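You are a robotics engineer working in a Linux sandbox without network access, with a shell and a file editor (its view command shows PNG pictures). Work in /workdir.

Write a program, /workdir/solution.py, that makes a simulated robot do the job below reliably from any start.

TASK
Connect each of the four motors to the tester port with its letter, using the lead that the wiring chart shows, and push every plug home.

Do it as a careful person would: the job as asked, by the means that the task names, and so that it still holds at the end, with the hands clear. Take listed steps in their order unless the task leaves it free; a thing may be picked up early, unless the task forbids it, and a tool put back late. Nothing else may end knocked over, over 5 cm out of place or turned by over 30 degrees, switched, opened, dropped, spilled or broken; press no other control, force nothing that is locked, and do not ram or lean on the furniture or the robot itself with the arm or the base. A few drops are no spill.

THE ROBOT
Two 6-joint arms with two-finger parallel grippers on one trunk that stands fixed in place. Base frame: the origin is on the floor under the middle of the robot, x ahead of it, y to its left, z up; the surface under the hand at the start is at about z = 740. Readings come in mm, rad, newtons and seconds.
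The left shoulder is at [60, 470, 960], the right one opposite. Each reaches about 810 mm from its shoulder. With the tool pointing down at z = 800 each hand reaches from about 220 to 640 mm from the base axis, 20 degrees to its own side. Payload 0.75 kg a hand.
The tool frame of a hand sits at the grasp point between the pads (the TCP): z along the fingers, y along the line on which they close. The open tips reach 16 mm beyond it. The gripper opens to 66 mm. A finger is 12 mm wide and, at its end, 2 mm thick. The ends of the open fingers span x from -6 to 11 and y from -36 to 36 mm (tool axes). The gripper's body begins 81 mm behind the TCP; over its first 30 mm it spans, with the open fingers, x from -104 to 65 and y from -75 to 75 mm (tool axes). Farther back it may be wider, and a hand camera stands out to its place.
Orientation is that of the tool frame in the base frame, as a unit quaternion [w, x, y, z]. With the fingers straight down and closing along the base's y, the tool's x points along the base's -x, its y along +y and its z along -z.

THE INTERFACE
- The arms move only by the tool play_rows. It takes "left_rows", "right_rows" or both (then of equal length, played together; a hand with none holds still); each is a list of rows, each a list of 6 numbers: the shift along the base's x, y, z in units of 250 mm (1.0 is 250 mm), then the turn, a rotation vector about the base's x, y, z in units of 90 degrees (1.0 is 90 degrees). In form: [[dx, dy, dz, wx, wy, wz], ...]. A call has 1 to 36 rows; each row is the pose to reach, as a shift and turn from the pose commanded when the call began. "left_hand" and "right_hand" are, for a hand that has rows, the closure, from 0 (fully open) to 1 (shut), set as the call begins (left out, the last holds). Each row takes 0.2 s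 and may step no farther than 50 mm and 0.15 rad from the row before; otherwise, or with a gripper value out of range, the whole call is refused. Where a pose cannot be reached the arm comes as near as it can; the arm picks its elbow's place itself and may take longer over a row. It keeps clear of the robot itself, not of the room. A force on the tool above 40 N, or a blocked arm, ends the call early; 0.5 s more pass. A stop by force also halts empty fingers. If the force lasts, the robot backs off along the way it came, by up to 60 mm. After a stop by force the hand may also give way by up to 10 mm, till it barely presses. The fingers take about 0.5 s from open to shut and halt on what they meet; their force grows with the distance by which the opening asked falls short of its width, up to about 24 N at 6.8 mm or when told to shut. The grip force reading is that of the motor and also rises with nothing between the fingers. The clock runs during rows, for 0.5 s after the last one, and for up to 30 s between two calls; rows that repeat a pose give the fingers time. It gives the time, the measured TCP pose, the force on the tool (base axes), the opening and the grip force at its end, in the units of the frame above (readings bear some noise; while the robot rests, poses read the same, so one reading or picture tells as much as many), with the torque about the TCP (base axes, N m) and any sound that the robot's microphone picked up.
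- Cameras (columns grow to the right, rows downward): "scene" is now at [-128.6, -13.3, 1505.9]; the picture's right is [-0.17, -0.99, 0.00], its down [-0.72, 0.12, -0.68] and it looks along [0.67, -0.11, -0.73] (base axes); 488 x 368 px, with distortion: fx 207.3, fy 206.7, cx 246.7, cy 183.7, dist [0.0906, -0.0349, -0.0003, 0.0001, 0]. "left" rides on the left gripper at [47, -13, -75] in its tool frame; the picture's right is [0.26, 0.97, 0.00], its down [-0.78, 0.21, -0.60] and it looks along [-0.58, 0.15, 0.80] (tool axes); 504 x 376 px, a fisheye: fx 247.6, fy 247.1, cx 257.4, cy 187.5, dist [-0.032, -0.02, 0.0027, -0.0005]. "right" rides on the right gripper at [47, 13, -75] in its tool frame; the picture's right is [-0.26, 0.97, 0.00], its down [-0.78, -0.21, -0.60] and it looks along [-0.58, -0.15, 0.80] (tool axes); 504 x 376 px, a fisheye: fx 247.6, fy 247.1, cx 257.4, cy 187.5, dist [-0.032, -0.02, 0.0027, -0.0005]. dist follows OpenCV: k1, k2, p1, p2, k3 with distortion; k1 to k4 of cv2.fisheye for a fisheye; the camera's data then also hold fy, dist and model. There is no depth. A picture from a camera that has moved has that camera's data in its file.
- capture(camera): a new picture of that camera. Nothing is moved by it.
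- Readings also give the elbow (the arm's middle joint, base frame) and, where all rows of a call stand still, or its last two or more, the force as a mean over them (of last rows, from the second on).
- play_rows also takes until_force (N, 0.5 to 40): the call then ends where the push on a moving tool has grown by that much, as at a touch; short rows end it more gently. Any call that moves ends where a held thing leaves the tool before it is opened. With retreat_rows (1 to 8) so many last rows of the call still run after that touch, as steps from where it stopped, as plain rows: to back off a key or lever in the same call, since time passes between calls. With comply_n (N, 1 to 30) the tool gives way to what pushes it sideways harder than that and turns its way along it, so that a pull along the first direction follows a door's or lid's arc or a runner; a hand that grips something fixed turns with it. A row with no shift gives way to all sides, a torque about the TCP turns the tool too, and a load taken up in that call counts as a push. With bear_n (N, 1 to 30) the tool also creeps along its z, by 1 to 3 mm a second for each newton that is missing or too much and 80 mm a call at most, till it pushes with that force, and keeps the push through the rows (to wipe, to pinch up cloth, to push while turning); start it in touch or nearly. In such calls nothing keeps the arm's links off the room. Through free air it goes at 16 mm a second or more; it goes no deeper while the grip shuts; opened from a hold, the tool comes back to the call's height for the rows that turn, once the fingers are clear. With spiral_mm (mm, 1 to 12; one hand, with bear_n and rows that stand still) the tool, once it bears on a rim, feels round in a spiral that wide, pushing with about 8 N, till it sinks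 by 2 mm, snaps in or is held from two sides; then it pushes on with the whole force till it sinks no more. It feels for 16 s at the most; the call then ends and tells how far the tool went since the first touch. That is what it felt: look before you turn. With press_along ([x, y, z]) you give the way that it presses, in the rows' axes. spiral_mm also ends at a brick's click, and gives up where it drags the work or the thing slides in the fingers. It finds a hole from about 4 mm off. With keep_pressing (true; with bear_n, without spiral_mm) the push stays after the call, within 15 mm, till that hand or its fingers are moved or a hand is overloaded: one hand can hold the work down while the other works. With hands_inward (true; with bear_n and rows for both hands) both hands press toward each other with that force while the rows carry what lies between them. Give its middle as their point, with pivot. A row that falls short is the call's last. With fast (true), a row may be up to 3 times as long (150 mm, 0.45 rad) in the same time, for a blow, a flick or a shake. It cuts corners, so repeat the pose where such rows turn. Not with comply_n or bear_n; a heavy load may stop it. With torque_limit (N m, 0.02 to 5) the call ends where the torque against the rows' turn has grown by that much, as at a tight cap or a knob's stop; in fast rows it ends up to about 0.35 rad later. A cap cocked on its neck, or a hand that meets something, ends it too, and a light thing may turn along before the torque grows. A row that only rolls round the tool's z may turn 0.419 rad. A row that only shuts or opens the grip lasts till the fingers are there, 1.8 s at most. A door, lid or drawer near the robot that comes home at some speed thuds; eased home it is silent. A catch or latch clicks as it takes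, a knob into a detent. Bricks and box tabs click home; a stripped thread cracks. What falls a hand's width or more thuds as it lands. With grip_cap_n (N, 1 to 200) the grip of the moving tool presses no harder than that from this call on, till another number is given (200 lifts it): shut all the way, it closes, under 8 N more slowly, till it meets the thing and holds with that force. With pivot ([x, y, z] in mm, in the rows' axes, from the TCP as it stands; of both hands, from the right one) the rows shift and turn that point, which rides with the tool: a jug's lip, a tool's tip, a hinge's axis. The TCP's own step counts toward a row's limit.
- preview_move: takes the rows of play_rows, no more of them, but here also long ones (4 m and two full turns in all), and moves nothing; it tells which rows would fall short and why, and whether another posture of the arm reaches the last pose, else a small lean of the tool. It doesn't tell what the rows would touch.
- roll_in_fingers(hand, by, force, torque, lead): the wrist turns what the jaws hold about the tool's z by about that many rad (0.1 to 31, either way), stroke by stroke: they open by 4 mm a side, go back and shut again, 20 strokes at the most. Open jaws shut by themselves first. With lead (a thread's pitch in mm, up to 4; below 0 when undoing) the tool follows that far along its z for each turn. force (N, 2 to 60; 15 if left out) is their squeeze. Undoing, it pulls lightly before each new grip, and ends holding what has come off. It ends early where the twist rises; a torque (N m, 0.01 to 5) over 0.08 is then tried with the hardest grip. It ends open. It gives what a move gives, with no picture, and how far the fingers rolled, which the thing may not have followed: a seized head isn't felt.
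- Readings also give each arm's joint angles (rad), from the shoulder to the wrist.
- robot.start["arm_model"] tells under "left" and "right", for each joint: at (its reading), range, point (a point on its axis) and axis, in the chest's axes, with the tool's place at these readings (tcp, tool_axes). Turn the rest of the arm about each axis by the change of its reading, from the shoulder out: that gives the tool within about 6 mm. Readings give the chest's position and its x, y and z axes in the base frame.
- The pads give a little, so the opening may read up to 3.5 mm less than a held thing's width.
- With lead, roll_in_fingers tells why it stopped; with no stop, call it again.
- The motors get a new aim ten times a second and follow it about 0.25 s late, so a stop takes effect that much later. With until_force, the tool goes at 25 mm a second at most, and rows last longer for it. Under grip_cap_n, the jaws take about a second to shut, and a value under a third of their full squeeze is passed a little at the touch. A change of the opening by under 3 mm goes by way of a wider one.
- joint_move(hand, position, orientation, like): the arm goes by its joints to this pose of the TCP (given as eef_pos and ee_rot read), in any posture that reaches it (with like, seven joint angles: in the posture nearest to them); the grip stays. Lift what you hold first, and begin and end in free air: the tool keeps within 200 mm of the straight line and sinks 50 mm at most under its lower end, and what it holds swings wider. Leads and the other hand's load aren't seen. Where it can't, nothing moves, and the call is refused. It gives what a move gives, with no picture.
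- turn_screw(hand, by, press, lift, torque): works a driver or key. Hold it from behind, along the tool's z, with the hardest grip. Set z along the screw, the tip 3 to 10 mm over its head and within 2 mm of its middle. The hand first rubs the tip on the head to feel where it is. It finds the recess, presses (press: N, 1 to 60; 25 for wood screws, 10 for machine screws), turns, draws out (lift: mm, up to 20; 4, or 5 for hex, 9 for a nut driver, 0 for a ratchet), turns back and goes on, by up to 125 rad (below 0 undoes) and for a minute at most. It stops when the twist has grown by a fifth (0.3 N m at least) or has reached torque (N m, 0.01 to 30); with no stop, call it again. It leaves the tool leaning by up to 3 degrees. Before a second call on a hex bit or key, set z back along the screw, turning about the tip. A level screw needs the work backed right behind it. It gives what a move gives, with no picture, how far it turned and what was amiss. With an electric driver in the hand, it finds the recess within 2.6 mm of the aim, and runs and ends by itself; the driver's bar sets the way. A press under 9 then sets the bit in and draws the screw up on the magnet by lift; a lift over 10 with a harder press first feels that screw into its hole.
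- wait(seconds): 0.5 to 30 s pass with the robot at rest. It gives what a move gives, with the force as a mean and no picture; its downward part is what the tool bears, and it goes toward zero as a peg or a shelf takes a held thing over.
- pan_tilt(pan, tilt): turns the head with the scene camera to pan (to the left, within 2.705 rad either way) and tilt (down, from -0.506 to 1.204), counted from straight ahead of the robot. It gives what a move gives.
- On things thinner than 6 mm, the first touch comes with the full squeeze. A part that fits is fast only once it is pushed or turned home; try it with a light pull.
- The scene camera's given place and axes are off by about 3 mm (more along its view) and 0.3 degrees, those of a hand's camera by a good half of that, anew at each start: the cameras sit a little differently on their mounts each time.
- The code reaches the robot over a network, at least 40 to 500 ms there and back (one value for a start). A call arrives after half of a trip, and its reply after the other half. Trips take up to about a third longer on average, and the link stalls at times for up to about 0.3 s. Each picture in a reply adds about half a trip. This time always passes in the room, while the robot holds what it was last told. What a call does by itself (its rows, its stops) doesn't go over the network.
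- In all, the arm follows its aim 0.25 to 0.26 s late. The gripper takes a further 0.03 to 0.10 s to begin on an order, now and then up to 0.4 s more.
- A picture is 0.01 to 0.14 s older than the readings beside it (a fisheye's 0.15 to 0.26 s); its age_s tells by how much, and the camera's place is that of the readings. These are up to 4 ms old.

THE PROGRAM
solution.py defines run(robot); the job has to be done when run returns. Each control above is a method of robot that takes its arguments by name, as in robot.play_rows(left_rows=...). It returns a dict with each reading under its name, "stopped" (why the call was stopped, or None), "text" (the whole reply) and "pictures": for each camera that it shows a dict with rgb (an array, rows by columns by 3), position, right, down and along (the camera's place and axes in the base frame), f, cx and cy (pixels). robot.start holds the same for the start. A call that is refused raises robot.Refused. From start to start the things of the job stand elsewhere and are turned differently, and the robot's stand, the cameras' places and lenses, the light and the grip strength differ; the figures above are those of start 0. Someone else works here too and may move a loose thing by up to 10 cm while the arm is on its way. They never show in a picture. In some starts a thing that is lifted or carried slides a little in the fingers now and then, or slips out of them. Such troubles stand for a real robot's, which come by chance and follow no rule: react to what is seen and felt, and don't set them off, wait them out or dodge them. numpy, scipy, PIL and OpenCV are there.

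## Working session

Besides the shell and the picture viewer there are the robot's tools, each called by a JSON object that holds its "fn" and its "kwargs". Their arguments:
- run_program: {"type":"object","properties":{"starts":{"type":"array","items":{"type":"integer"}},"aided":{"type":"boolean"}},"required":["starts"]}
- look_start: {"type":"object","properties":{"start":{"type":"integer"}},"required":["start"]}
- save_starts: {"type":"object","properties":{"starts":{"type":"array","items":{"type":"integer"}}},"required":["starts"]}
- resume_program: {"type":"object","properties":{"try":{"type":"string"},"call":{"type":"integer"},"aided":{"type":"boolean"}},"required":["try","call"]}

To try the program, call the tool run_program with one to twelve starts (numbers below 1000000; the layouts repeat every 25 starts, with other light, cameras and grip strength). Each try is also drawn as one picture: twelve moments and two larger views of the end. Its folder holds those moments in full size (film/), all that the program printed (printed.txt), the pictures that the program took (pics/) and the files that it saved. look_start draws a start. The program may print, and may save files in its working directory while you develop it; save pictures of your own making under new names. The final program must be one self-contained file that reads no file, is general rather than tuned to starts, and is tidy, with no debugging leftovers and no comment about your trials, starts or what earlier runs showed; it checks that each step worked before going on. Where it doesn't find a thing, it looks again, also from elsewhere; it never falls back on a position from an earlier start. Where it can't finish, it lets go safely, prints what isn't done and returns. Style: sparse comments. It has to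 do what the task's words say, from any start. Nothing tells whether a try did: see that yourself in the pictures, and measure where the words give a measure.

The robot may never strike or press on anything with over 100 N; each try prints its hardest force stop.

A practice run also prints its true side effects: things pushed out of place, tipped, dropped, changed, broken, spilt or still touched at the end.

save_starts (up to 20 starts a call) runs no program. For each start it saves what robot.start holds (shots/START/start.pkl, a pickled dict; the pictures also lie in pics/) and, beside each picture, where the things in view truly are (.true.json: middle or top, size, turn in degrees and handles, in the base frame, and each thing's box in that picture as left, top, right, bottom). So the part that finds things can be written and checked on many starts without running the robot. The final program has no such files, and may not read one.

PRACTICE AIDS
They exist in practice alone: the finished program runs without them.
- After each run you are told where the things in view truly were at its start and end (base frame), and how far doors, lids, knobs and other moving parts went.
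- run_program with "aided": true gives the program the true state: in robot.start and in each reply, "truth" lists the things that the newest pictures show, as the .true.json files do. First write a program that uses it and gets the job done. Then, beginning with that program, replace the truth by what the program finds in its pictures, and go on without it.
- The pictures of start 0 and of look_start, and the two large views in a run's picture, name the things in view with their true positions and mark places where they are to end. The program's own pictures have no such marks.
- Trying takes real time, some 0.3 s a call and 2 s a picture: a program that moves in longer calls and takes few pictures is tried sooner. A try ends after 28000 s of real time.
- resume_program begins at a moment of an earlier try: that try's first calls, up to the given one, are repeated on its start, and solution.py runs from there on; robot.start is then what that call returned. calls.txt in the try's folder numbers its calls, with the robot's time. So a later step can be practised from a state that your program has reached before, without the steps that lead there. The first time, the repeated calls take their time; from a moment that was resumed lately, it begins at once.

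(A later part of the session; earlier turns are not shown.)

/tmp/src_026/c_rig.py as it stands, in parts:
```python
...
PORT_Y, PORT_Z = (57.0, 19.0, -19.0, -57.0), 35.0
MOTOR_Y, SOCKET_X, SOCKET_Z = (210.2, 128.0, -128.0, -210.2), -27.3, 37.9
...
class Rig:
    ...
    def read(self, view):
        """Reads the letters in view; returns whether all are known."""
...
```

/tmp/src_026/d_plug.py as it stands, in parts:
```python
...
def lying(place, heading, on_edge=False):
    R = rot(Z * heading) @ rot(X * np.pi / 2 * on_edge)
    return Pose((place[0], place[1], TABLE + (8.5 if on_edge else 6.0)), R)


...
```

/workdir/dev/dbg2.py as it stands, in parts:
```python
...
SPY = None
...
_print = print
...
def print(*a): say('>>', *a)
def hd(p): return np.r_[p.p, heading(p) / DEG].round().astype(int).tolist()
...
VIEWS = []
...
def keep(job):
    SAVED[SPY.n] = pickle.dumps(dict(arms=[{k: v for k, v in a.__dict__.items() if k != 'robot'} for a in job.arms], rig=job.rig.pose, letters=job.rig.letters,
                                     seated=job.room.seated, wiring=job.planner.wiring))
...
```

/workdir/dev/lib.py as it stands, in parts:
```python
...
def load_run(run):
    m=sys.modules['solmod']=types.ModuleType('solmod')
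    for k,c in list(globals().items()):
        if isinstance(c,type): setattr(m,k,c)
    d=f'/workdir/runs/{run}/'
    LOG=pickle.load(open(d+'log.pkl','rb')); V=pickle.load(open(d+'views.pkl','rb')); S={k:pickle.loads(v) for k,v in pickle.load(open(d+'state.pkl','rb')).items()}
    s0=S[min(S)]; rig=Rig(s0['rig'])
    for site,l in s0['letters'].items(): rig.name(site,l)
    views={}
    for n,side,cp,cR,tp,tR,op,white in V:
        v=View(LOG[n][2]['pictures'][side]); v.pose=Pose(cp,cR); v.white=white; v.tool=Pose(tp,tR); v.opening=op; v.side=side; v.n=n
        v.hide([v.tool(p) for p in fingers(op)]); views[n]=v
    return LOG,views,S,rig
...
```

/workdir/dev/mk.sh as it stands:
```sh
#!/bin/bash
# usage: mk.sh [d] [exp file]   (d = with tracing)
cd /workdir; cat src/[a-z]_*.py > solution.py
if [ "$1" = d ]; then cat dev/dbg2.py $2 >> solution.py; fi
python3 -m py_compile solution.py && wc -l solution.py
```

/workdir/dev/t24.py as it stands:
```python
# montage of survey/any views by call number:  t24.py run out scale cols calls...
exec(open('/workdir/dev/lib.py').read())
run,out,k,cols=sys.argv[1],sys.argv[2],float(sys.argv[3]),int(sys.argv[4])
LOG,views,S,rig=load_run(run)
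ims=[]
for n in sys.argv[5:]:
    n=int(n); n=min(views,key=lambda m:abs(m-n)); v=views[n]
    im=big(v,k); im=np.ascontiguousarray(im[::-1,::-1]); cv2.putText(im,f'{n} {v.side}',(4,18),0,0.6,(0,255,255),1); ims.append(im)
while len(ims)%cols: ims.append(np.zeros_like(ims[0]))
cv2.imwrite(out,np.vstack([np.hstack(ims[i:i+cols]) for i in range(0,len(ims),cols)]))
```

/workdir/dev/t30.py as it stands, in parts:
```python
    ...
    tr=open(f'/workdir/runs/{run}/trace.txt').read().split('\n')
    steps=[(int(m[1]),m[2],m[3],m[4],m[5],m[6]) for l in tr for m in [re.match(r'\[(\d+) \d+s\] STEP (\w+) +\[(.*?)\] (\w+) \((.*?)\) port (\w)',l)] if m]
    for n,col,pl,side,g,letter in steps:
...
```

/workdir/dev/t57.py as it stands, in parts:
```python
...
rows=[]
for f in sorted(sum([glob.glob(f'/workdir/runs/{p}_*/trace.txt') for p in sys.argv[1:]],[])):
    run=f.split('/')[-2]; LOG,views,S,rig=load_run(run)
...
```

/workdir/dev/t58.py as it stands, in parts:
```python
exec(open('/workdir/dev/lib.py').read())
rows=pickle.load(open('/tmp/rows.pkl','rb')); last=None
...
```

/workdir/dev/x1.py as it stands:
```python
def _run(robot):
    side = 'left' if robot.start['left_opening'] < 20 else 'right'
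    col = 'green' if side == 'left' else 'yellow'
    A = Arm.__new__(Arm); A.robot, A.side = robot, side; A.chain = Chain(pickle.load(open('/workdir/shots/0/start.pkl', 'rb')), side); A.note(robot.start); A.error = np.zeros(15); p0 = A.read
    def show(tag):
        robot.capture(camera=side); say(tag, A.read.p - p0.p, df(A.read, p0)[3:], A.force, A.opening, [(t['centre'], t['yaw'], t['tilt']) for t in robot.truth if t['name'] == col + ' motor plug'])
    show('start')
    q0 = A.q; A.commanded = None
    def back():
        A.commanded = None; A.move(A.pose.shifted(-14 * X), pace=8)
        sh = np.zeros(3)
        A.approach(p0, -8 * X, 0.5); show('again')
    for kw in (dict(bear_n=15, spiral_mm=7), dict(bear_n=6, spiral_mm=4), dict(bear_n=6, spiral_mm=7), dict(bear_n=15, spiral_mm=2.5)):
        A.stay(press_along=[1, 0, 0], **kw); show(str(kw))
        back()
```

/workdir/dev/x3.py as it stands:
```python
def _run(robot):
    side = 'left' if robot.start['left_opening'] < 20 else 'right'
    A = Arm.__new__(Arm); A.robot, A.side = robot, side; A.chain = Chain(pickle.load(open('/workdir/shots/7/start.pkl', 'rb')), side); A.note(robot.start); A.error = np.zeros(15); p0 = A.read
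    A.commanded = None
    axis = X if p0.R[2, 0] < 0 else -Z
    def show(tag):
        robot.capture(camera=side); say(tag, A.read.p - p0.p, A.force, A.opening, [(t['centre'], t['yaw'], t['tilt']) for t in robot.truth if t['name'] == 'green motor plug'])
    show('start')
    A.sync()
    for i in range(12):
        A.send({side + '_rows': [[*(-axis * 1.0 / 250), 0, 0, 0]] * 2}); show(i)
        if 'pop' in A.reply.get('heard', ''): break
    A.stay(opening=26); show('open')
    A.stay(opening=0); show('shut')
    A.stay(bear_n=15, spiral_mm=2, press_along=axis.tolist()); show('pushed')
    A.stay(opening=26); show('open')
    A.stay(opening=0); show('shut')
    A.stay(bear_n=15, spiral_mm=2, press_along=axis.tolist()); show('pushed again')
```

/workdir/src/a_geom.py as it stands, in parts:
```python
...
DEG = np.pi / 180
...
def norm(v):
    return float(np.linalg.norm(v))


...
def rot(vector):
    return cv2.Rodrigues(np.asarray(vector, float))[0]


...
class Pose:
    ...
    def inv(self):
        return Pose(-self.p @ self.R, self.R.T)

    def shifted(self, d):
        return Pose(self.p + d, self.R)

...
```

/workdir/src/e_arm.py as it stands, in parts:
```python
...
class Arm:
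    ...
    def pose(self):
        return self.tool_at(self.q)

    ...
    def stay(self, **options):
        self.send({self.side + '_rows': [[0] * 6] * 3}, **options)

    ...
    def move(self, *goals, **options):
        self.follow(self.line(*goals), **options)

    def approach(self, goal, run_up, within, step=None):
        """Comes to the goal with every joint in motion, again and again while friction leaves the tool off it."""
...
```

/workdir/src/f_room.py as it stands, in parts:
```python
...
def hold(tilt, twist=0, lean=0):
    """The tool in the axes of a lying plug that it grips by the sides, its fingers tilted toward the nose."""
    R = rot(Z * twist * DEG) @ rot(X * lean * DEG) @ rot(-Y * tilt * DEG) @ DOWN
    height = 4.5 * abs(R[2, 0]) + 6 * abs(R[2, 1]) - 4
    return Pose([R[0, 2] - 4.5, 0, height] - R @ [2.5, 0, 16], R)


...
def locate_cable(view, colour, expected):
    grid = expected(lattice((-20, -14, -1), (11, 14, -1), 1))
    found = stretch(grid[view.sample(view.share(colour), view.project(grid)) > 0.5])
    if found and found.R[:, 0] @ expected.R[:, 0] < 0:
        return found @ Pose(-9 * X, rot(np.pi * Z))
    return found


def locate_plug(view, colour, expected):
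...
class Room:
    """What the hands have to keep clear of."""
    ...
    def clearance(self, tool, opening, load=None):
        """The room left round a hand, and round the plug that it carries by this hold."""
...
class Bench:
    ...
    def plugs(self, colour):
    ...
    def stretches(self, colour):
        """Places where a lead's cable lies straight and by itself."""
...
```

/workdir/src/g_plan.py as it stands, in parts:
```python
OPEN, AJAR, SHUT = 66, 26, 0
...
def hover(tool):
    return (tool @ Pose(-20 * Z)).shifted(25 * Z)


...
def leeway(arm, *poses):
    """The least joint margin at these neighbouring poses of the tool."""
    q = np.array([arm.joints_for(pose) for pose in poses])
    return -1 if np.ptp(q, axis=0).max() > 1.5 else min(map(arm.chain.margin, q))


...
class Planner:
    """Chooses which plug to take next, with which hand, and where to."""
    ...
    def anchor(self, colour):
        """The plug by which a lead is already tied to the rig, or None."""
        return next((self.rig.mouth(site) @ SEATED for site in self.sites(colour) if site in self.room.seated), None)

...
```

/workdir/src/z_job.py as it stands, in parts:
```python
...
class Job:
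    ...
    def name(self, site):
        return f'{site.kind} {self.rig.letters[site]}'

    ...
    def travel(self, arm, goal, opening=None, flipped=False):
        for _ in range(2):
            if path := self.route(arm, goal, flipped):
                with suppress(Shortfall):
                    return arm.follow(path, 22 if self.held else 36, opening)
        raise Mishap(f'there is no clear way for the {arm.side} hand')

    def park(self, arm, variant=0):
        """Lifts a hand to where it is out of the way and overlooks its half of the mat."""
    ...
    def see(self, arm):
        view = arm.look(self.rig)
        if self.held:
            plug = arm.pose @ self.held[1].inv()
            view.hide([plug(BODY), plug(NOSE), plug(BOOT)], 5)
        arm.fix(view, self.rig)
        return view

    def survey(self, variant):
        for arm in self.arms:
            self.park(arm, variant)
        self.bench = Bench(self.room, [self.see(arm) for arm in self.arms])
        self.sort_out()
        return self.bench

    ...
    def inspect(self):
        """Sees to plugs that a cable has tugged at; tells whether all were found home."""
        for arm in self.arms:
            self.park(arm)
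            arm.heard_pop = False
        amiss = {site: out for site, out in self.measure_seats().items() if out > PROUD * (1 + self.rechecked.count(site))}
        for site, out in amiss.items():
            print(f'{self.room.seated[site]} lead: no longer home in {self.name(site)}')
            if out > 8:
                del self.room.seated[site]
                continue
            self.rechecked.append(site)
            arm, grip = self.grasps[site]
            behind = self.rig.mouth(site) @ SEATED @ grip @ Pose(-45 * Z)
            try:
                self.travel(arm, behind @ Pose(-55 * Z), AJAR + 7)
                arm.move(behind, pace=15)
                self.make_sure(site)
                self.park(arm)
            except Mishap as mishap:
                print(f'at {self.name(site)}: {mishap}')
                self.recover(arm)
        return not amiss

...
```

```bash
cd /workdir; awk -F'[][ ]' '$2>=117 && $2<=156' runs/043_start11/trace.txt | grep -E "STEP|bench|pop|crowd" | cut -c1-170; awk -F'[][ ]' '$2>=270 && $2<=322' runs/043_start6/trace.txt | grep -E "STEP|bench|pop|crowd" | cut -c1-170; python3 dev/t24.py 043_start11 /tmp/a.png 1 4 117 144 148 156;  python3 dev/t24.py 043_start6 /tmp/b.png 1 4 270 307 310 321; python3 -c "
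import cv2,numpy as np; cv2.imwrite('/tmp/c.png',np.vstack([cv2.imread('/tmp/a.png'),cv2.imread('/tmp/b.png')]))"
```

```text
[118 209s]   bench yellow [(0.96, [431, -142, 746, -94]), (0.9, [466, 240, 746, 75])] []
[119 209s] STEP yellow  [431, -142, 746, -94] right (28, 0, 9) motor E None
[122 222s]   crowding 0
[145 267s]   bench yellow [(0.9, [470, 246, 746, 56])] []
[146 267s] STEP yellow  [470, 246, 746, 56] left (36, 0, 0) port E None
[149 278s]   crowding 0
[154 290s]   ! play_rows ['heard: pop']
[271 552s]   bench yellow [(0.95, [450, -244, 746, -90]), (0.92, [465, 142, 746, 86])] []
[272 552s] STEP yellow  [450, -244, 746, -90] right (28, 0, 9) motor E [400, -364, 791, -97]
[275 565s]   crowding 0
[307 632s]   bench yellow [(0.89, [470, 60, 746, 22])] []
[308 632s] STEP yellow  [470, 60, 746, 22] right (41, 0, 0) port E None
[310 642s]   crowding 94
[320 664s]   ! play_rows ['heard: pop']
```

View /tmp/c.png

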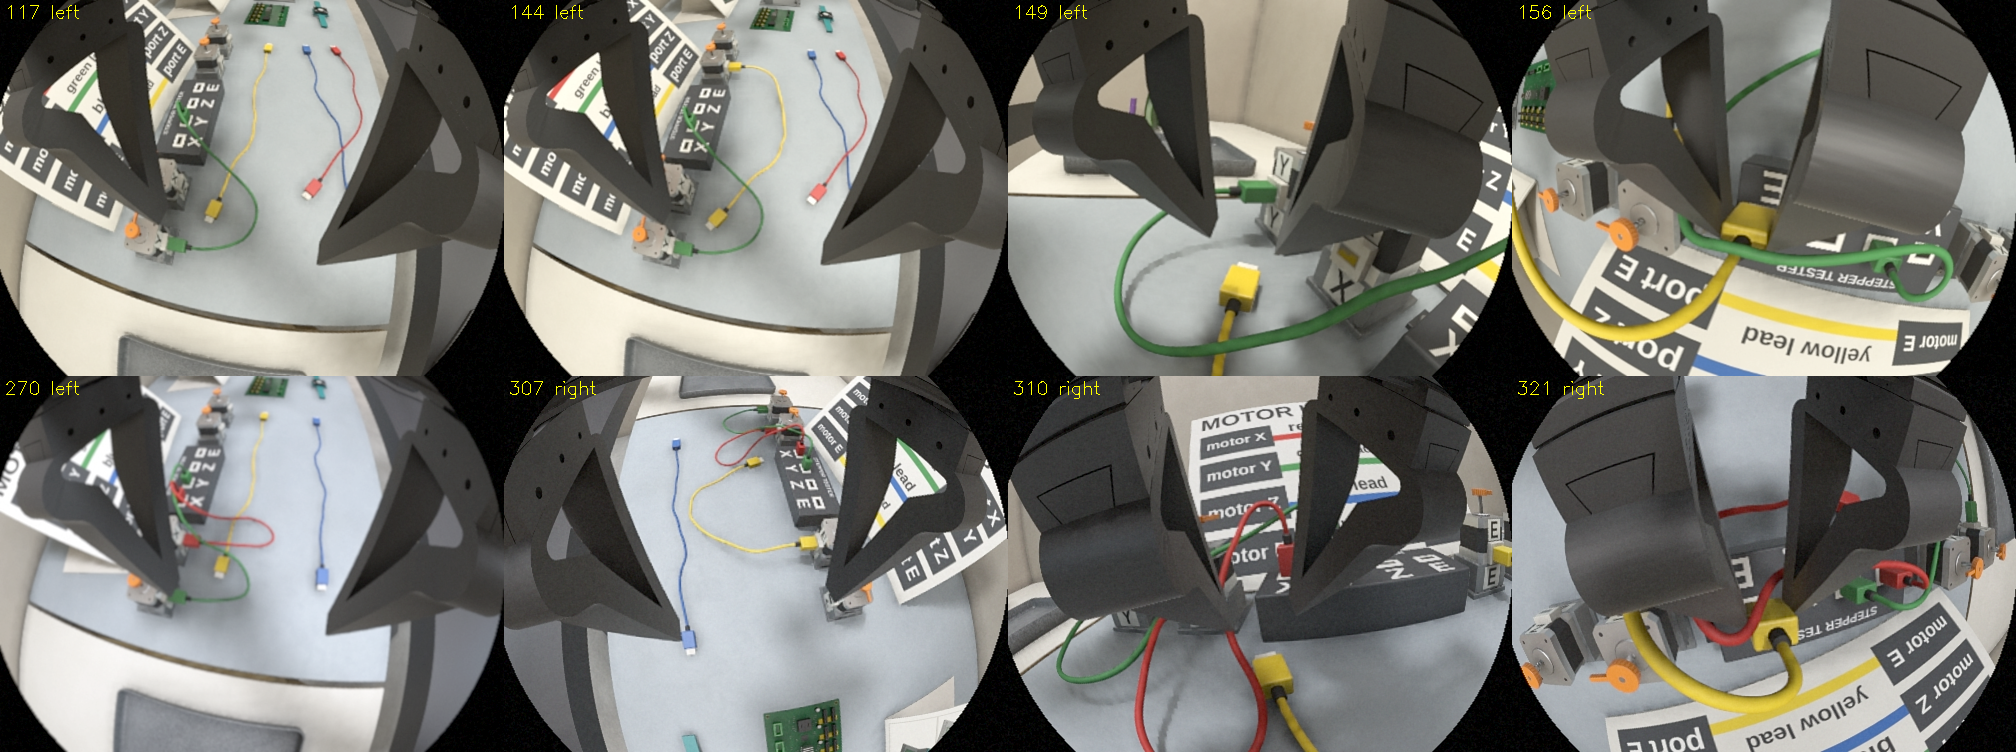

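```bash
cd /workdir; cat > dev/t59.py <<'E'
exec(open('/workdir/dev/lib.py').read())
import re
m_=sys.modules['solmod']=types.ModuleType('solmod')
for k,c in list(globals().items()):
    if isinstance(c,type): setattr(m_,k,c)
rows=[]
for f in sorted(sum([glob.glob(f'/workdir/runs/{p}_*/trace.txt') for p in sys.argv[1:]],[])):
    run=f.split('/')[-2]; S={k:pickle.loads(v) for k,v in pickle.load(open(f.replace('trace.txt','state.pkl'),'rb')).items()}
    T=open(f).read().split('STEP ')[1:]; ns=[int(n) for n in re.findall(r'\[(\d+) \d+s\] STEP',open(f).read())]
    for k,(n,t) in enumerate(zip(ns,T)):
        if k>13: break
        m=re.match(r'(\w+) (\w*) *\[(.*?)\] (\w)\w+ \(.*?\) (\w+ ?\w?)',t); p=np.array(eval(m[3])[:3],float); s=S[n]
        x,y,_=s['rig'].inv()(p); best=(-999,None)
        for c in set(s['seated'].values()):
            ends=[(MOTOR_Y if kind=='motor' else PORT_Y)[i] for (kind,i),l in s['seated'].items() if l==c]
            if len(ends)==2:
                d=np.sqrt(330**2-np.ptp(ends)**2)/2; best=max(best,(min(x+d,y-min(ends),max(ends)-y),c))
        cr=re.findall(r'crowding (\d+)',t)
        if best[0]>-45 and 'stay' in t: rows.append((round(best[0]),best[1][0],run[1:].replace('start',''),n,m[1][0]+m[4].upper(),m[5],round(x),round(y),'cr',cr[:1],'POP'*('pop' in t),'NOTHOME'*('no longer home' in t)))
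for r in sorted(rows): print(*r)
E
python3 dev/t59.py 033 036 042 043
```

```text
-45 g 33_8 118 yL None  -108 -26 cr ['0']  
-44 g 43_7 147 rL motor X -178 254 cr ['0']  
-43 y 33_2 254 rL port X -185 -171 cr ['0']  
-43 y 43_11 191 gL motor Y -171 -14 cr ['0']  
-43 y 43_11 212 gL motor Y -173 -14 cr ['0']  
-41 y 43_12 260 rR port X -196 -169 cr ['0']  
-38 y 42_19 168 rL port X -199 -108 cr ['0']  
-34 g 42_19 138 rL motor X -160 244 cr ['0']  
-31 g 36_19 260 rL motor X -162 241 cr ['0']  
-30 g 43_0 167 rL motor X -164 235 cr ['0']  
-29 y 33_4 176 rL port X -190 -79 cr ['0']  
-29 y 33_5 186 rL port X -190 -124 cr ['0']  
-28 r 42_16 271 bL None  -189 61 cr ['0']  
-27 g 43_0 137 yR port E -161 91 cr ['0']  
-27 g 43_12 120 yR port E -162 163 cr ['0']  
-27 r 42_11 335 bL None  -189 62 cr ['0']  
-26 r 36_17 258 bR port Z -187 74 cr ['0']  
-25 y 33_8 219 rL port X -184 -153 cr ['0']  
-25 y 33_9 199 gR port Y -107 -32 cr ['13']  
-22 g 33_2 192 yL port E -156 150 cr ['0']  
-22 y 43_0 193 rL port X -183 -89 cr ['0']  
-21 y 33_9 220 gR port Y -107 -36 cr ['32']  
-19 g 36_18 110 rL motor X -153 128 cr ['0']  
-19 g 42_11 162 yL None  -153 94 cr ['0']  
-16 y 42_19 113 gL port Y -82 -41 cr ['0']  
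-15 g 33_5 126 yR port E -150 125 cr ['0']  
-14 g 43_1 156 yL port E -148 166 cr ['0']  
-11 y 42_15 230 rL port X -86 -46 cr ['0']  
-10 g 33_2 137 yL port E -145 87 cr ['0']  
-10 g 33_2 156 yL port E -145 87 cr ['0']  
-8 g 33_2 174 yL None  -143 87 cr ['0']  
-7 y 36_10 207 rL port X -168 -102 cr ['0']  
-4 g 36_14 140 rL motor X -127 214 cr ['0']  
-3 g 36_17 135 yR port E -138 77 cr ['0']  
-1 g 43_7 120 yR port E -135 130 cr ['13']  
-1 r 36_14 232 yR port E -156 129 cr ['0']  
0 g 42_11 145 yL None  -134 146 cr ['29']  
1 y 43_7 179 rL port X -160 -84 cr ['21']  
2 r 33_4 238 bR port Z -153 59 cr ['13']  
3 g 33_8 102 yL None  -132 129 cr ['3']  
7 g 42_16 290 bL port Z -127 34 cr ['0']  
8 g 42_11 350 bL None  -127 29 cr ['0']  
8 r 36_15 171 yL None  -107 65 cr ['79']  
14 g 36_10 153 yR port E -121 103 cr ['0']  
35 y 36_13 116 gR port Y -92 -93 cr ['92']  
36 g 43_6 362 rL motor X -89 55 cr ['0']  
37 g 42_11 179 yL port E -97 126 cr ['9']  
40 g 43_1 308 bL port Z -95 87 cr ['0']  
42 g 33_3 98 rL motor X -92 154 cr ['0']  
42 g 36_16 171 yL port E -92 66 cr ['0']  
43 g 36_16 190 yL port E -92 63 cr ['0'] POP NOTHOME
43 g 36_3 99 rL motor X -91 156 cr ['0']  
43 g 42_16 144 yR port E -92 64 cr ['0']  
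46 g 36_14 124 rL None  -76 164 cr ['0']  
50 g 43_6 308 yR port E -76 69 cr ['94'] POP NOTHOME
52 g 43_11 146 yL port E -63 158 cr ['0'] POP NOTHOME
53 g 42_11 131 yL None  -63 157 cr ['0']  
55 g 42_15 204 rL motor X -79 138 cr ['0']  
62 g 43_6 194 rL motor X -72 92 cr ['70']  
63 g 42_15 179 yR port E -51 82 cr ['0']  
71 b 36_13 338 yR motor E -64 -123 cr ['0']  
75 b 36_13 304 yR motor E -60 -124 cr ['118']  
75 g 33_4 116 yR port E -55 94 cr ['0']  
```

```bash
cd /workdir; grep -l "pickle.load" dev/x*.py; cat dev/x5.py 2>/dev/null | head -30; awk -F'[][ ]' '$2>=188 && $2<=262' runs/043_start11/trace.txt | grep -v "fix " | cut -c1-150;  python3 dev/t24.py 043_start11 /tmp/c.png 1 4 189 194 210 215 228 233 244 249
```

```text
dev/x1.py
dev/x3.py
def _run(robot):
    job = Job(robot); job.rig = Rig(Pose((541.7, -11, 740))); job.room = Room(job.rig)
    for a in job.arms: job.park(a)
    arm = job.arms[1]
    A = np.array([[0.717,0.404,1.856,0.633,0.321,2.1],[0.741,0.44,1.864,0.745,0.219,2.065],[0.765,0.451,1.872,0.857,0.117,2.03],[0.798,0.474,1.84,0.951,0.015,2.013],[0.832,0.497,1.825,1.089,-0.087,1.951],[0.869,0.532,1.784,1.2,-0.189,1.917]])
    arm.follow([A[0]], 36)
    for rows in (list(A[1:]), skirting(list(A))): say(robot.preview_move(**arm.rows(rows))['text'][:150])
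    arm.play(skirting([arm.aim] + list(A[1:]))); say(arm.q * 10, arm.flipped)
    job.park(arm)
    rng = np.random.default_rng(1); res = []
    for arm in job.arms:
        n = 0
        for i in range(400):
            site = Site('port', int(rng.integers(4))); grip = hold(36)
            goal = standoff(job.rig.mouth(site), grip).shifted(Z * 40 + Y * rng.choice([0, 50, -50, 100, -100]))
            place = lying((rng.uniform(250, 430), arm.sign * rng.uniform(-80, 300)), rng.uniform(-np.pi, np.pi)).shifted(90 * Z)
            if leeway(arm, place @ grip) < 0.07 or arm.chain.margin(arm.joints_for(goal, True)) < 0.05: continue
            q0 = arm.q; arm.q = arm.joints_for(place @ grip)
            w = winding(arm, goal, job.rig.pose((-60, arm.sign * 170, 40))); path = arm.sweep(goal, 30 * Z, True); first = arm.q; arm.q = q0
            if w < np.pi or min(arm.chain.margin(q, True) for q in path) < 0.03: continue
            try:
                arm.follow(arm.sweep(place @ grip, 50 * Z), 36)
                arm.follow(arm.sweep(goal, 30 * Z, True), 22)
                say(arm.side, arm.flipped, arm.pose.p - goal.p)
            except Mishap as m: say('fail', m)
            n += 1
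            if n == 25: break
        job.park(arm)
[190 374s]   bench green [(0.88, [363, 74, 746, 127])] []
[191 374s] STEP green  [363, 74, 746, 127] left (14, 8, 0) motor Y None
[194 384s]   fit 36 [ 2.8  1.8 -2.9  0.4 -0.  -2.9] at [356.1  71.6 743.1] []
[194 384s]   crowding 0
[200 392s]   approach [1.7, 2.1, 0.6] [-0.  -0.6  0.4] F [-2.1  4.3  1.2]
[201 393s]   stay {'opening': 0} opening 10.8 moved [-0.1 -0.4 -0.7]
[205 400s]   stay {'opening': 26} opening 25.8 moved [-0.1  0.1 -2.4]
[211 409s]   bench green [(0.88, [361, 74, 746, 128])] []
[212 409s] STEP green  [361, 74, 746, 128] left (20, 8, 0) motor Y None
[215 420s]   fit 43 [ 4.6  0.9 -2.1  0.1  0.2 -3.3] at [351.8  71.5 743.9] []
[215 420s]   crowding 0
[217 423s]   approach [1.0] [-0.1  1.  -1.5] F [-1.2  3.   2. ]
[218 424s]   stay {'opening': 0} opening 10.8 moved [-0.5 -0.9 -0.7]
[224 446s]   stay {'opening': 26} opening 26.0 moved [-0.6  0.6 -1.9]
[229 458s]   bench green [(0.87, [305, 108, 746, -105])] []
[230 458s] STEP green  [305, 108, 746, -105] left (35, 0, 0) motor Y None
[232 466s]   fit 32 [ 5.3  2.1 -3.1  1.  -0.   9.6] at [305.6  96.7 742.9] []
[232 466s]   crowding 0
[236 472s]   approach [1.8, 1.3] [ 0.2  1.3 -0.1] F [-3.   6.2  8.4]
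[237 473s]   stay {'opening': 0} opening 11.0 moved [-3.1 -1.7 -0.3]
[241 481s]   stay {'opening': 26} opening 25.1 moved [-0.4  0.4  0.6]
[245 486s]   bench green [(0.9, [307, 115, 746, -105])] []
[246 486s] STEP green  [307, 115, 746, -105] left (28, 0, 0) motor Y None
[248 494s]   fit 37 [ 6.4  1.6 -4.3  0.1  0.   8.4] at [309.3 105.4 741.7] []
[248 494s]   crowding 0
[252 500s]   approach [1.6, 0.4] [ 0.4 -0.1 -0. ] F [-2.1  2.8  1.6]
[253 501s]   stay {'opening': 0} opening 10.8 moved [ 1.1 -1.3  0.1]
[257 509s]   stay {'opening': 26} opening 24.8 moved [ 0.1 -0.1  0. ]
[261 514s]   bench green [(0.9, [309, 126, 746, -105])] []
[262 514s] STEP green  [309, 126, 746, -105] left (0, 0, 0) None [319, 88, 746, -175]
```

View /tmp/c.png

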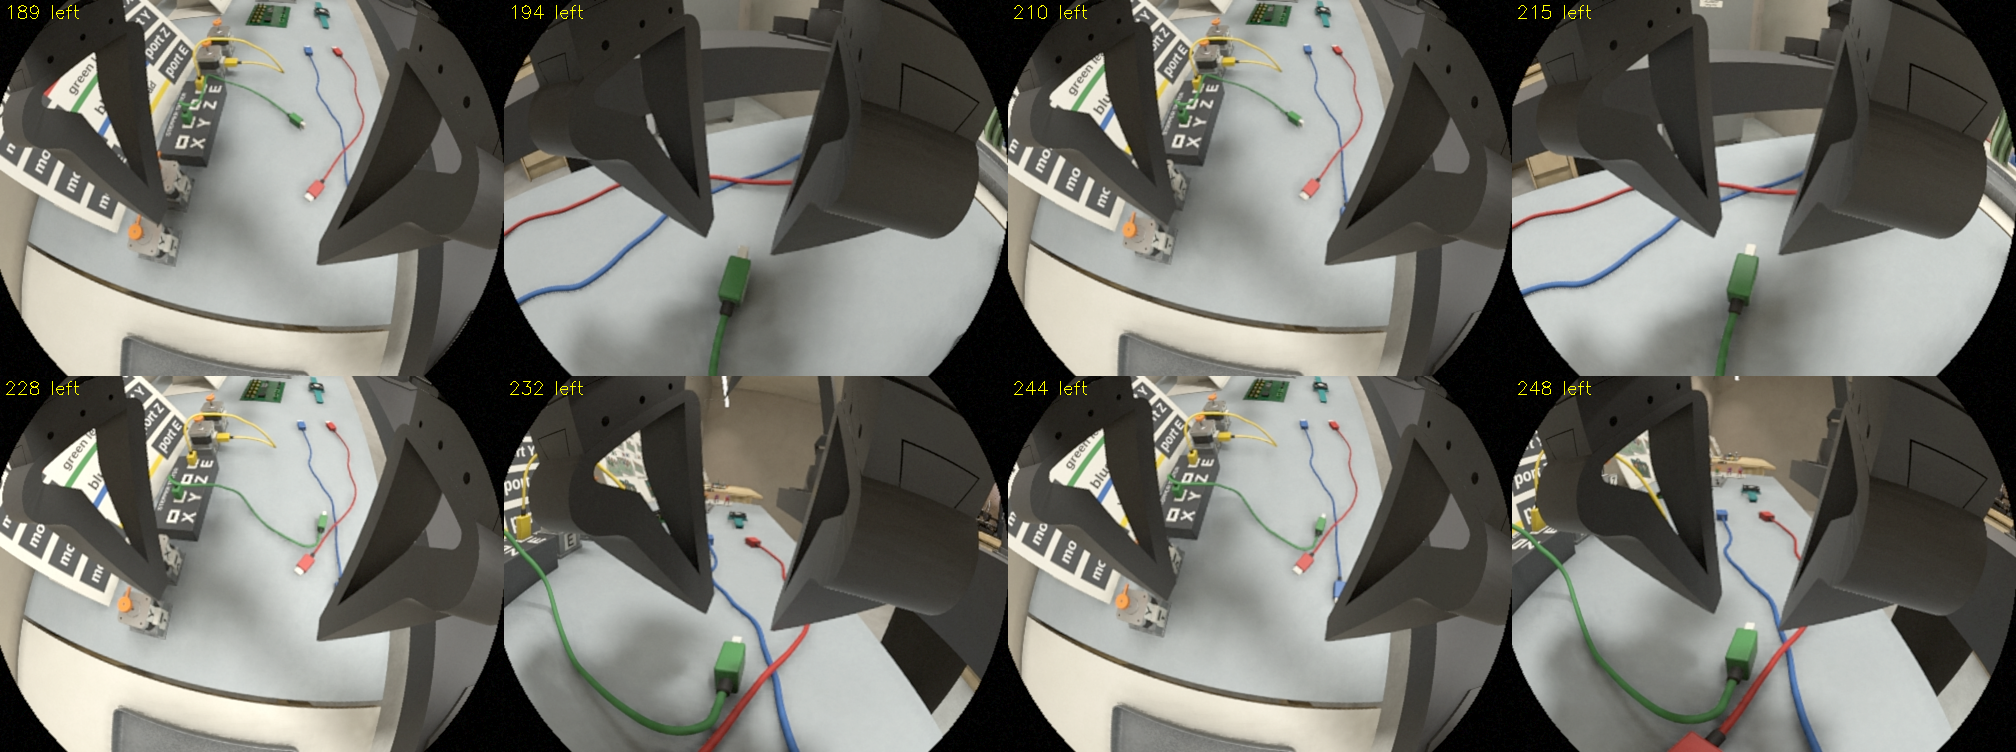

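```bash
cd /workdir; grep -n "pickle.load" dev/x1.py dev/x3.py | cut -c1-200; python3 - <<'E'
import json
T=json.load(open('/workdir/shots/0/pics/000_scene.true.json'))['things']
print([t for t in T if 'green' in t['name']])
E
cat > dev/xlib.py <<'E'
def restore(robot, run, n):
    s = pickle.loads(pickle.load(open(f'/workdir/runs/{run}/state.pkl', 'rb'))[n])
    job = Job.__new__(Job); job.robot = robot; job.arms = []
    for d in s['arms']:
        a = Arm.__new__(Arm); a.__dict__.update(d); a.robot = robot; a.commanded = None; a.heard_pop = False; job.arms.append(a)
    job.rig = Rig(s['rig'])
    for site, l in s['letters'].items(): job.rig.name(site, l)
    job.room = Room(job.rig); job.room.seated = s['seated']; job.planner = Planner(job.arms, job.room, s['wiring'])
    job.held = job.bench = None; job.rechecked = []
    job.grasps = {site: (job.arms[int(site.index > 1)], hold(36)) for site in s['seated']}
    keep(job)
    return job
E
cat > dev/x9.py <<'E'
exec(open('/workdir/dev/xlib.py').read())
def _run(robot):
    job = restore(robot, '043_start11', 191); arm = job.arms[0]
    def state(tag):
        job.see(arm); t = [t for t in SPY.truth if t['name'] == 'green motor plug' and t['centre'][0] < 520]
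        _print(tag, [(x['centre'], x['yaw'], x['tilt']) for x in t]); return t[0]
    def grab(tag):
        job.park(arm); t = state(tag)
        place = lying(t['centre'], (t['yaw'] + 90) * DEG) @ Pose(4.3 * X)
        return t, place
    def do(tag, lean0, lean, height, spot=None):
        b = job.survey(0); place = b.plugs('green')[0].pose; state(tag + ' before')
        opts = []
        for tw, tilt in product((0, 180), (0, 15, -15, 30, -30)):
            g = hold(tilt, tw, lean0); end = (spot or place).shifted(height * Z) @ Pose(0 * X, rot(X * lean * DEG))
            opts.append((min(leeway(arm, hover(place @ g), place @ g, place.shifted(45 * Z) @ g, end @ g), 0.3) - abs(tilt) / 500, tw, tilt))
        m, tw, tilt = max(opts); g = hold(tilt, tw, lean0); end = (spot or place).shifted(height * Z) @ Pose(0 * X, rot(X * lean * DEG))
        _print(' margin', round(m, 2), tw, tilt, 'clear', round(job.room.clearance(end @ g, AJAR)))
        if m < 0: return
        job.travel(arm, hover(place @ g), AJAR); v = job.see(arm); place = locate_plug(v, 'green', place) or place
        arm.approach(place @ g, 14 * Z, 1.5); arm.stay(opening=SHUT); _print(' width', arm.opening)
        arm.move(arm.pose.shifted(45 * Z), pace=12); arm.move((end @ g).shifted(10 * Z), end @ g, pace=12); state(' held')
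        arm.stay(opening=40); state(' released'); arm.move(arm.pose @ Pose(-50 * Z), pace=15); state(' left')
    do('A', 0, 62, 28)
    do('B', 0, -62, 28)
    do('C', 0, -62, 28)
    do('D', 0, 0, 2, lying(job.rig.pose((-270, 19, 0)), np.pi))
    job.survey(0); state('end')
E
dev/mk.sh d dev/x9.py; sed -n 188,193p runs/043_start11/calls.txt | cut -c1-100
```

```text
dev/x1.py:4:    A = Arm.__new__(Arm); A.robot, A.side = robot, side; A.chain = Chain(pickle.load(open('/workdir/shots/0/start.pkl', 'rb')), side); A.note(robot.start); A.error = np.zeros(15); p0 = A.r
dev/x3.py:3:    A = Arm.__new__(Arm); A.robot, A.side = robot, side; A.chain = Chain(pickle.load(open('/workdir/shots/7/start.pkl', 'rb')), side); A.note(robot.start); A.error = np.zeros(15); p0 = A.r
[{'name': 'green motor lead', 'centre': [447.0, -46.0, 744.0], 'corners': [[390.0, -206.0, 747.0], [390.0, -206.0, 747.0], [494.0, 117.0, 746.0], [494.0, 117.0, 746.0]], 'top_z': 748.0, 'box': [198, 201, 270, 211]}, {'name': 'green motor plug', 'centre': [499.0, 138.0, 746.0], 'size': [17.0, 12.0, 32.0], 'yaw': -14.0, 'tilt': 90, 'foot_top_z': [740.0, 752.0], 'box': [189, 199, 198, 203]}, {'name': 'green motor plug', 'centre': [382.0, -226.0, 746.0], 'size': [17.0, 12.0, 32.0], 'yaw': 156.0, 'tilt': 88, 'foot_top_z': [740.0, 753.0], 'box': [270, 208, 279, 214]}]
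1842 solution.py
188 373.5 s play_rows
189 373.6 s capture
190 373.9 s capture
191 377.0 s preview_move
192 382.9 s play_rows
193 383.7 s play_rows
```

```bash
cd /workdir; sed -i "s/(x\['centre'\], x\['yaw'\], x\['tilt'\])/(x['centre'], x['yaw'], x['tilt'], x['foot_top_z'])/" dev/x9.py; dev/mk.sh d dev/x9.py
```

```text
1842 solution.py
```

{"fn": "resume_program", "kwargs": {"try": "043_start11", "call": 190, "aided": true}}

```text
start 11: the program ran to its end; ended at 421 s after 30 calls; force stops 0; side effects: none; picture: runs/044_start11/film.png
truly, at the start (base frame, mm): blue motor lead middle [311.0, 38.0, 743.0]; blue motor plug middle [282.0, 227.0, 746.0], turned 1.0 degrees; blue motor plug middle [352.0, -149.0, 746.0], turned -170.0 degrees; red motor lead middle [269.0, 18.0, 744.0]; red motor plug middle [338.0, 191.0, 746.0], turned -34.0 degrees; red motor plug middle [283.0, -164.0, 746.0], turned -157.0 degrees; yellow motor lead middle [454.0, 52.0, 743.0]; yellow motor plug middle [473.0, 242.0, 746.0], turned -2.0 degrees; yellow motor plug middle [436.0, -139.0, 746.0], turned 175.0 degrees; green motor lead middle [442.0, 114.0, 744.0]; green motor plug middle [401.0, 301.0, 746.0], turned 6.0 degrees; green motor plug middle [487.0, -72.0, 746.0], turned -171.0 degrees; towel tray middle [440.0, 555.0, 752.0], turned -90.0 degrees; control board middle [455.0, -335.0, 750.0], turned -93.0 degrees; fan bridge middle [305.0, -370.0, 750.0], turned -87.0 degrees; wiring chart middle [703.0, 81.0, 873.0], turned -95.0 degrees
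truly, at the end (base frame, mm): blue motor lead middle [311.0, 38.0, 743.0]; blue motor plug middle [282.0, 227.0, 746.0], turned 1.0 degrees; blue motor plug middle [352.0, -149.0, 746.0], turned -170.0 degrees; red motor lead middle [269.0, 18.0, 744.0]; red motor plug middle [338.0, 191.0, 746.0], turned -34.0 degrees; red motor plug middle [283.0, -164.0, 746.0], turned -157.0 degrees; yellow motor lead middle [466.0, -12.0, 816.0]; yellow motor plug middle [539.0, 33.0, 784.0], turned 89.0 degrees; yellow motor plug middle [504.0, -39.0, 779.0], turned -86.0 degrees; green motor lead middle [465.0, 67.0, 779.0]; green motor plug middle [312.0, 50.0, 753.0], turned -8.0 degrees; green motor plug middle [540.0, 109.0, 784.0], turned 90.0 degrees; control board middle [455.0, -335.0, 750.0], turned -93.0 degrees; fan bridge middle [305.0, -370.0, 750.0], turned -87.0 degrees; wiring chart middle [703.0, 81.0, 873.0], turned -95.0 degrees
A before [([370.0, 72.0, 751.0], -44.0, 98, [740.0, 761.0])]
 margin 0.26 180 15 clear -4
 width 10.8
 held [([366.0, 84.0, 777.0], 30.0, 93, [767.0, 787.0])]
 released [([313.0, 51.0, 753.0], -10.0, 108, [740.0, 766.0])]
 left [([312.0, 50.0, 753.0], -8.0, 108, [740.0, 766.0])]
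B before [([312.0, 50.0, 753.0], -8.0, 108, [740.0, 766.0])]
 margin 0.13 0 -30 clear -5
CRASH
```

```bash
cd /workdir; tail -n 5 runs/044_start11/trace.txt | cut -c1-200; sed -i "/do('A'/d; /do('B'/d; /do('C'/d" dev/x9.py; sed -i "s/    do('D'.*/    do('D', 0, 0, 2, lying(job.rig.pose((-285, 19, 0)), np.pi)); do('E', 0, 45, 12); do('F', 0, -45, 12); do('G', 0, -45, 12)/" dev/x9.py; dev/mk.sh d dev/x9.py
```

```text
  File "solution.py", line 875, in follow
    raise Shortfall(f'the {self.side} hand fell short of its goal')
solmod.Shortfall: the left hand fell short of its goal

[30 421s] END cpu 10
1839 solution.py
```

{"fn": "resume_program", "kwargs": {"try": "043_start11", "call": 190, "aided": true}}

```text
start 11: the program ran to its end; ended at 563 s after 125 calls; force stops 0; side effects: none; picture: runs/045_start11/film.png
truly, at the start (base frame, mm): blue motor lead middle [311.0, 38.0, 743.0]; blue motor plug middle [282.0, 227.0, 746.0], turned 1.0 degrees; blue motor plug middle [352.0, -149.0, 746.0], turned -170.0 degrees; red motor lead middle [269.0, 18.0, 744.0]; red motor plug middle [338.0, 191.0, 746.0], turned -34.0 degrees; red motor plug middle [283.0, -164.0, 746.0], turned -157.0 degrees; yellow motor lead middle [454.0, 52.0, 743.0]; yellow motor plug middle [473.0, 242.0, 746.0], turned -2.0 degrees; yellow motor plug middle [436.0, -139.0, 746.0], turned 175.0 degrees; green motor lead middle [442.0, 114.0, 744.0]; green motor plug middle [401.0, 301.0, 746.0], turned 6.0 degrees; green motor plug middle [487.0, -72.0, 746.0], turned -171.0 degrees; towel tray middle [440.0, 555.0, 752.0], turned -90.0 degrees; control board middle [455.0, -335.0, 750.0], turned -93.0 degrees; fan bridge middle [305.0, -370.0,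 750.0], turned -87.0 degrees; wiring chart middle [703.0, 81.0, 873.0], turned -95.0 degrees
truly, at the end (base frame, mm): blue motor lead middle [311.0, 38.0, 743.0]; blue motor plug middle [282.0, 227.0, 746.0], turned 1.0 degrees; blue motor plug middle [352.0, -149.0, 746.0], turned -170.0 degrees; red motor lead middle [269.0, 18.0, 744.0]; red motor plug middle [338.0, 191.0, 746.0], turned -34.0 degrees; red motor plug middle [283.0, -164.0, 746.0], turned -157.0 degrees; yellow motor lead middle [466.0, -12.0, 816.0]; yellow motor plug middle [539.0, 33.0, 784.0], turned 89.0 degrees; yellow motor plug middle [504.0, -39.0, 779.0], turned -86.0 degrees; green motor lead middle [430.0, 99.0, 787.0]; green motor plug middle [259.0, 114.0, 749.0], turned 95.0 degrees; green motor plug middle [540.0, 109.0, 784.0], turned 90.0 degrees; fan bridge middle [305.0, -370.0, 750.0], turned -87.0 degrees; control board middle [455.0, -335.0, 750.0], turned -93.0 degrees; towel tray middle [440.0, 555.0, 752.0], turned -90.0 degrees
D before [([370.0, 72.0, 751.0], -44.0, 98, [740.0, 761.0])]
 margin 0.3 180 0 clear 8
 width 10.8
 held [([252.0, 109.0, 752.0], 8.0, 98, [741.0, 763.0])]
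 released [([252.0, 112.0, 749.0], 172.0, 89, [740.0, 757.0])]
 left [([252.0, 112.0, 749.0], 172.0, 89, [740.0, 757.0])]
E before [([252.0, 112.0, 749.0], 172.0, 89, [740.0, 757.0])]
 margin 0.27 180 -15 clear 20
 width 10.8
 held [([251.0, 119.0, 758.0], 61.0, 91, [748.0, 769.0])]
 released [([251.0, 109.0, 749.0], 173.0, 89, [740.0, 757.0])]
 left [([251.0, 109.0, 749.0], 173.0, 89, [740.0, 757.0])]
F before [([251.0, 109.0, 749.0], 173.0, 89, [740.0, 757.0])]
 margin 0.3 180 0 clear -4
 width 10.8
 held [([248.0, 111.0, 776.0], -116.0, 89, [766.0, 787.0])]
 released [([254.0, 109.0, 749.0], 173.0, 89, [740.0, 757.0])]
 left [([254.0, 109.0, 749.0], 173.0, 89, [740.0, 757.0])]
G before [([254.0, 109.0, 749.0], 173.0, 89, [740.0, 757.0])]
 margin 0.3 180 0 clear -4
 width 10.8
 held [([253.0, 114.0, 775.0], -121.0, 88, [764.0, 786.0])]
 released [([259.0, 114.0, 749.0], 95.0, 89, [740.0, 758.0])]
 left [([259.0, 114.0, 749.0], 95.0, 89, [740.0, 758.0])]
end [([259.0, 114.0, 749.0], 95.0, 89, [740.0, 758.0])]
```

```bash
cd /workdir; cat > dev/x10.py <<'E'
exec(open('/workdir/dev/xlib.py').read())
def _run(robot):
    job = restore(robot, '036_start11', 113); C = 'yellow'
    def state(tag, arm):
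        job.see(arm); t = [t for t in SPY.truth if t['name'] == C + ' motor plug' and t['centre'][2] < 772]
        _print(tag, VIEWS[-1][0], [(x['centre'], x['yaw'], x['tilt'], x['foot_top_z']) for x in t])
    def wring(tag, dist, way, amount=42):
        b = job.survey(0); state(tag + ' before', job.arms[0]); anchor = job.planner.anchor(C)
        for place in sorted(b.stretches(C), key=lambda s: abs(norm(s.p - anchor.p) - dist))[:3]:
            if place.R[:, 0] @ (place.p - anchor.p) < 0: place = place @ Pose(-9 * X, rot(np.pi * Z))
            opts = []
            for arm, tw, tilt in product(job.arms, (0, 180), (0, 15, -15, 30, -30)):
                gs = [place @ Pose(-2 * Z) @ Pose(0 * X, rot(X * l * DEG)) @ Pose(2 * Z) @ hold(tilt, tw, 0) for l in (-way * amount, 0, way * amount)]
                m = min(leeway(arm, hover(gs[0]), *gs), 0.3) - abs(tilt) / 500 - (min(job.room.clearance(g, 10) for g in gs) < 3)
                opts.append((m, arm.side, gs, tw, tilt))
            m, side, gs, tw, tilt = max(opts, key=lambda o: o[0]); arm = job.arms[side == 'right']
            if m > 0.03: break
        _print(' ', side, hd(place), round(norm(place.p - anchor.p)), round(m, 2), tw, tilt)
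        if m < 0.03: return
        job.travel(arm, hover(gs[1]), AJAR); v = job.see(arm); new = locate_cable(v, C, place) or place
        gs = [new @ place.inv() @ g for g in gs]
        arm.move(hover(gs[0]), opening=12); arm.approach(gs[0].shifted(4 * Z), 14 * Z, 1.5); arm.stay(opening=SHUT); _print('  width', arm.opening)
        arm.move(gs[1].shifted(6 * Z), gs[2].shifted(8 * Z), pace=8); state('  held', arm)
        arm.stay(opening=14); state('  released', arm); arm.move(arm.pose @ Pose(-50 * Z), pace=15)
    wring('A', 170, 1); wring('B', 170, 1); wring('C', 170, 1); wring('D', 250, -1)
    job.survey(0); state('end', job.arms[0])
E
dev/mk.sh d dev/x10.py
```

```text
1840 solution.py
```

{"fn": "resume_program", "kwargs": {"try": "036_start11", "call": 112, "aided": true}}

```text
start 11: the program ran to its end; ended at 564 s after 233 calls; force stops 0; side effects: none; picture: runs/046_start11/film.png
truly, at the start (base frame, mm): blue motor lead middle [311.0, 38.0, 743.0]; blue motor plug middle [282.0, 227.0, 746.0], turned 1.0 degrees; blue motor plug middle [352.0, -149.0, 746.0], turned -170.0 degrees; red motor lead middle [269.0, 18.0, 744.0]; red motor plug middle [338.0, 191.0, 746.0], turned -34.0 degrees; red motor plug middle [283.0, -164.0, 746.0], turned -157.0 degrees; yellow motor lead middle [454.0, 52.0, 743.0]; yellow motor plug middle [473.0, 242.0, 746.0], turned -2.0 degrees; yellow motor plug middle [436.0, -139.0, 746.0], turned 175.0 degrees; green motor lead middle [442.0, 114.0, 744.0]; green motor plug middle [401.0, 301.0, 746.0], turned 6.0 degrees; green motor plug middle [487.0, -72.0, 746.0], turned -171.0 degrees; towel tray middle [440.0, 555.0, 752.0], turned -90.0 degrees; control board middle [455.0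, -335.0, 750.0], turned -93.0 degrees; fan bridge middle [305.0, -370.0, 750.0], turned -87.0 degrees; wiring chart middle [703.0, 81.0, 873.0], turned -95.0 degrees
truly, at the end (base frame, mm): blue motor lead middle [311.0, 38.0, 743.0]; blue motor plug middle [282.0, 227.0, 746.0], turned 1.0 degrees; blue motor plug middle [352.0, -149.0, 746.0], turned -170.0 degrees; red motor lead middle [269.0, 18.0, 744.0]; red motor plug middle [338.0, 191.0, 746.0], turned -34.0 degrees; red motor plug middle [283.0, -164.0, 746.0], turned -157.0 degrees; yellow motor lead middle [382.0, 44.0, 757.0]; yellow motor plug middle [346.0, 159.0, 751.0], turned 63.0 degrees; yellow motor plug middle [505.0, -38.0, 778.0], turned -90.0 degrees; green motor lead middle [387.0, 84.0, 744.0]; green motor plug middle [395.0, 267.0, 746.0], turned -17.0 degrees; green motor plug middle [470.0, -79.0, 746.0], turned -136.0 degrees; control board middle [455.0, -335.0, 750.0], turned -93.0 degrees; fan bridge middle [305.0, -370.0, 750.0], turned -87.0 degrees; towel tray middle [440.0, 555.0, 752.0], turned -90.0 degrees
A before 40 [([346.0, 159.0, 751.0], 63.0, 72, [737.0, 765.0])]
  left [374, -3, 744, 118] 134 -1.25 180 0
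B before 89 [([346.0, 159.0, 751.0], 63.0, 72, [737.0, 765.0])]
  left [367, 16, 744, 110] 147 -1.25 180 0
C before 137 [([346.0, 159.0, 751.0], 63.0, 72, [737.0, 765.0])]
  left [368, 13, 744, 111] 146 -1.25 180 0
D before 185 [([346.0, 159.0, 751.0], 63.0, 72, [737.0, 765.0])]
  left [368, 13, 744, 111] 146 -1.25 180 0
end 233 [([346.0, 159.0, 751.0], 63.0, 72, [737.0, 765.0])]
```

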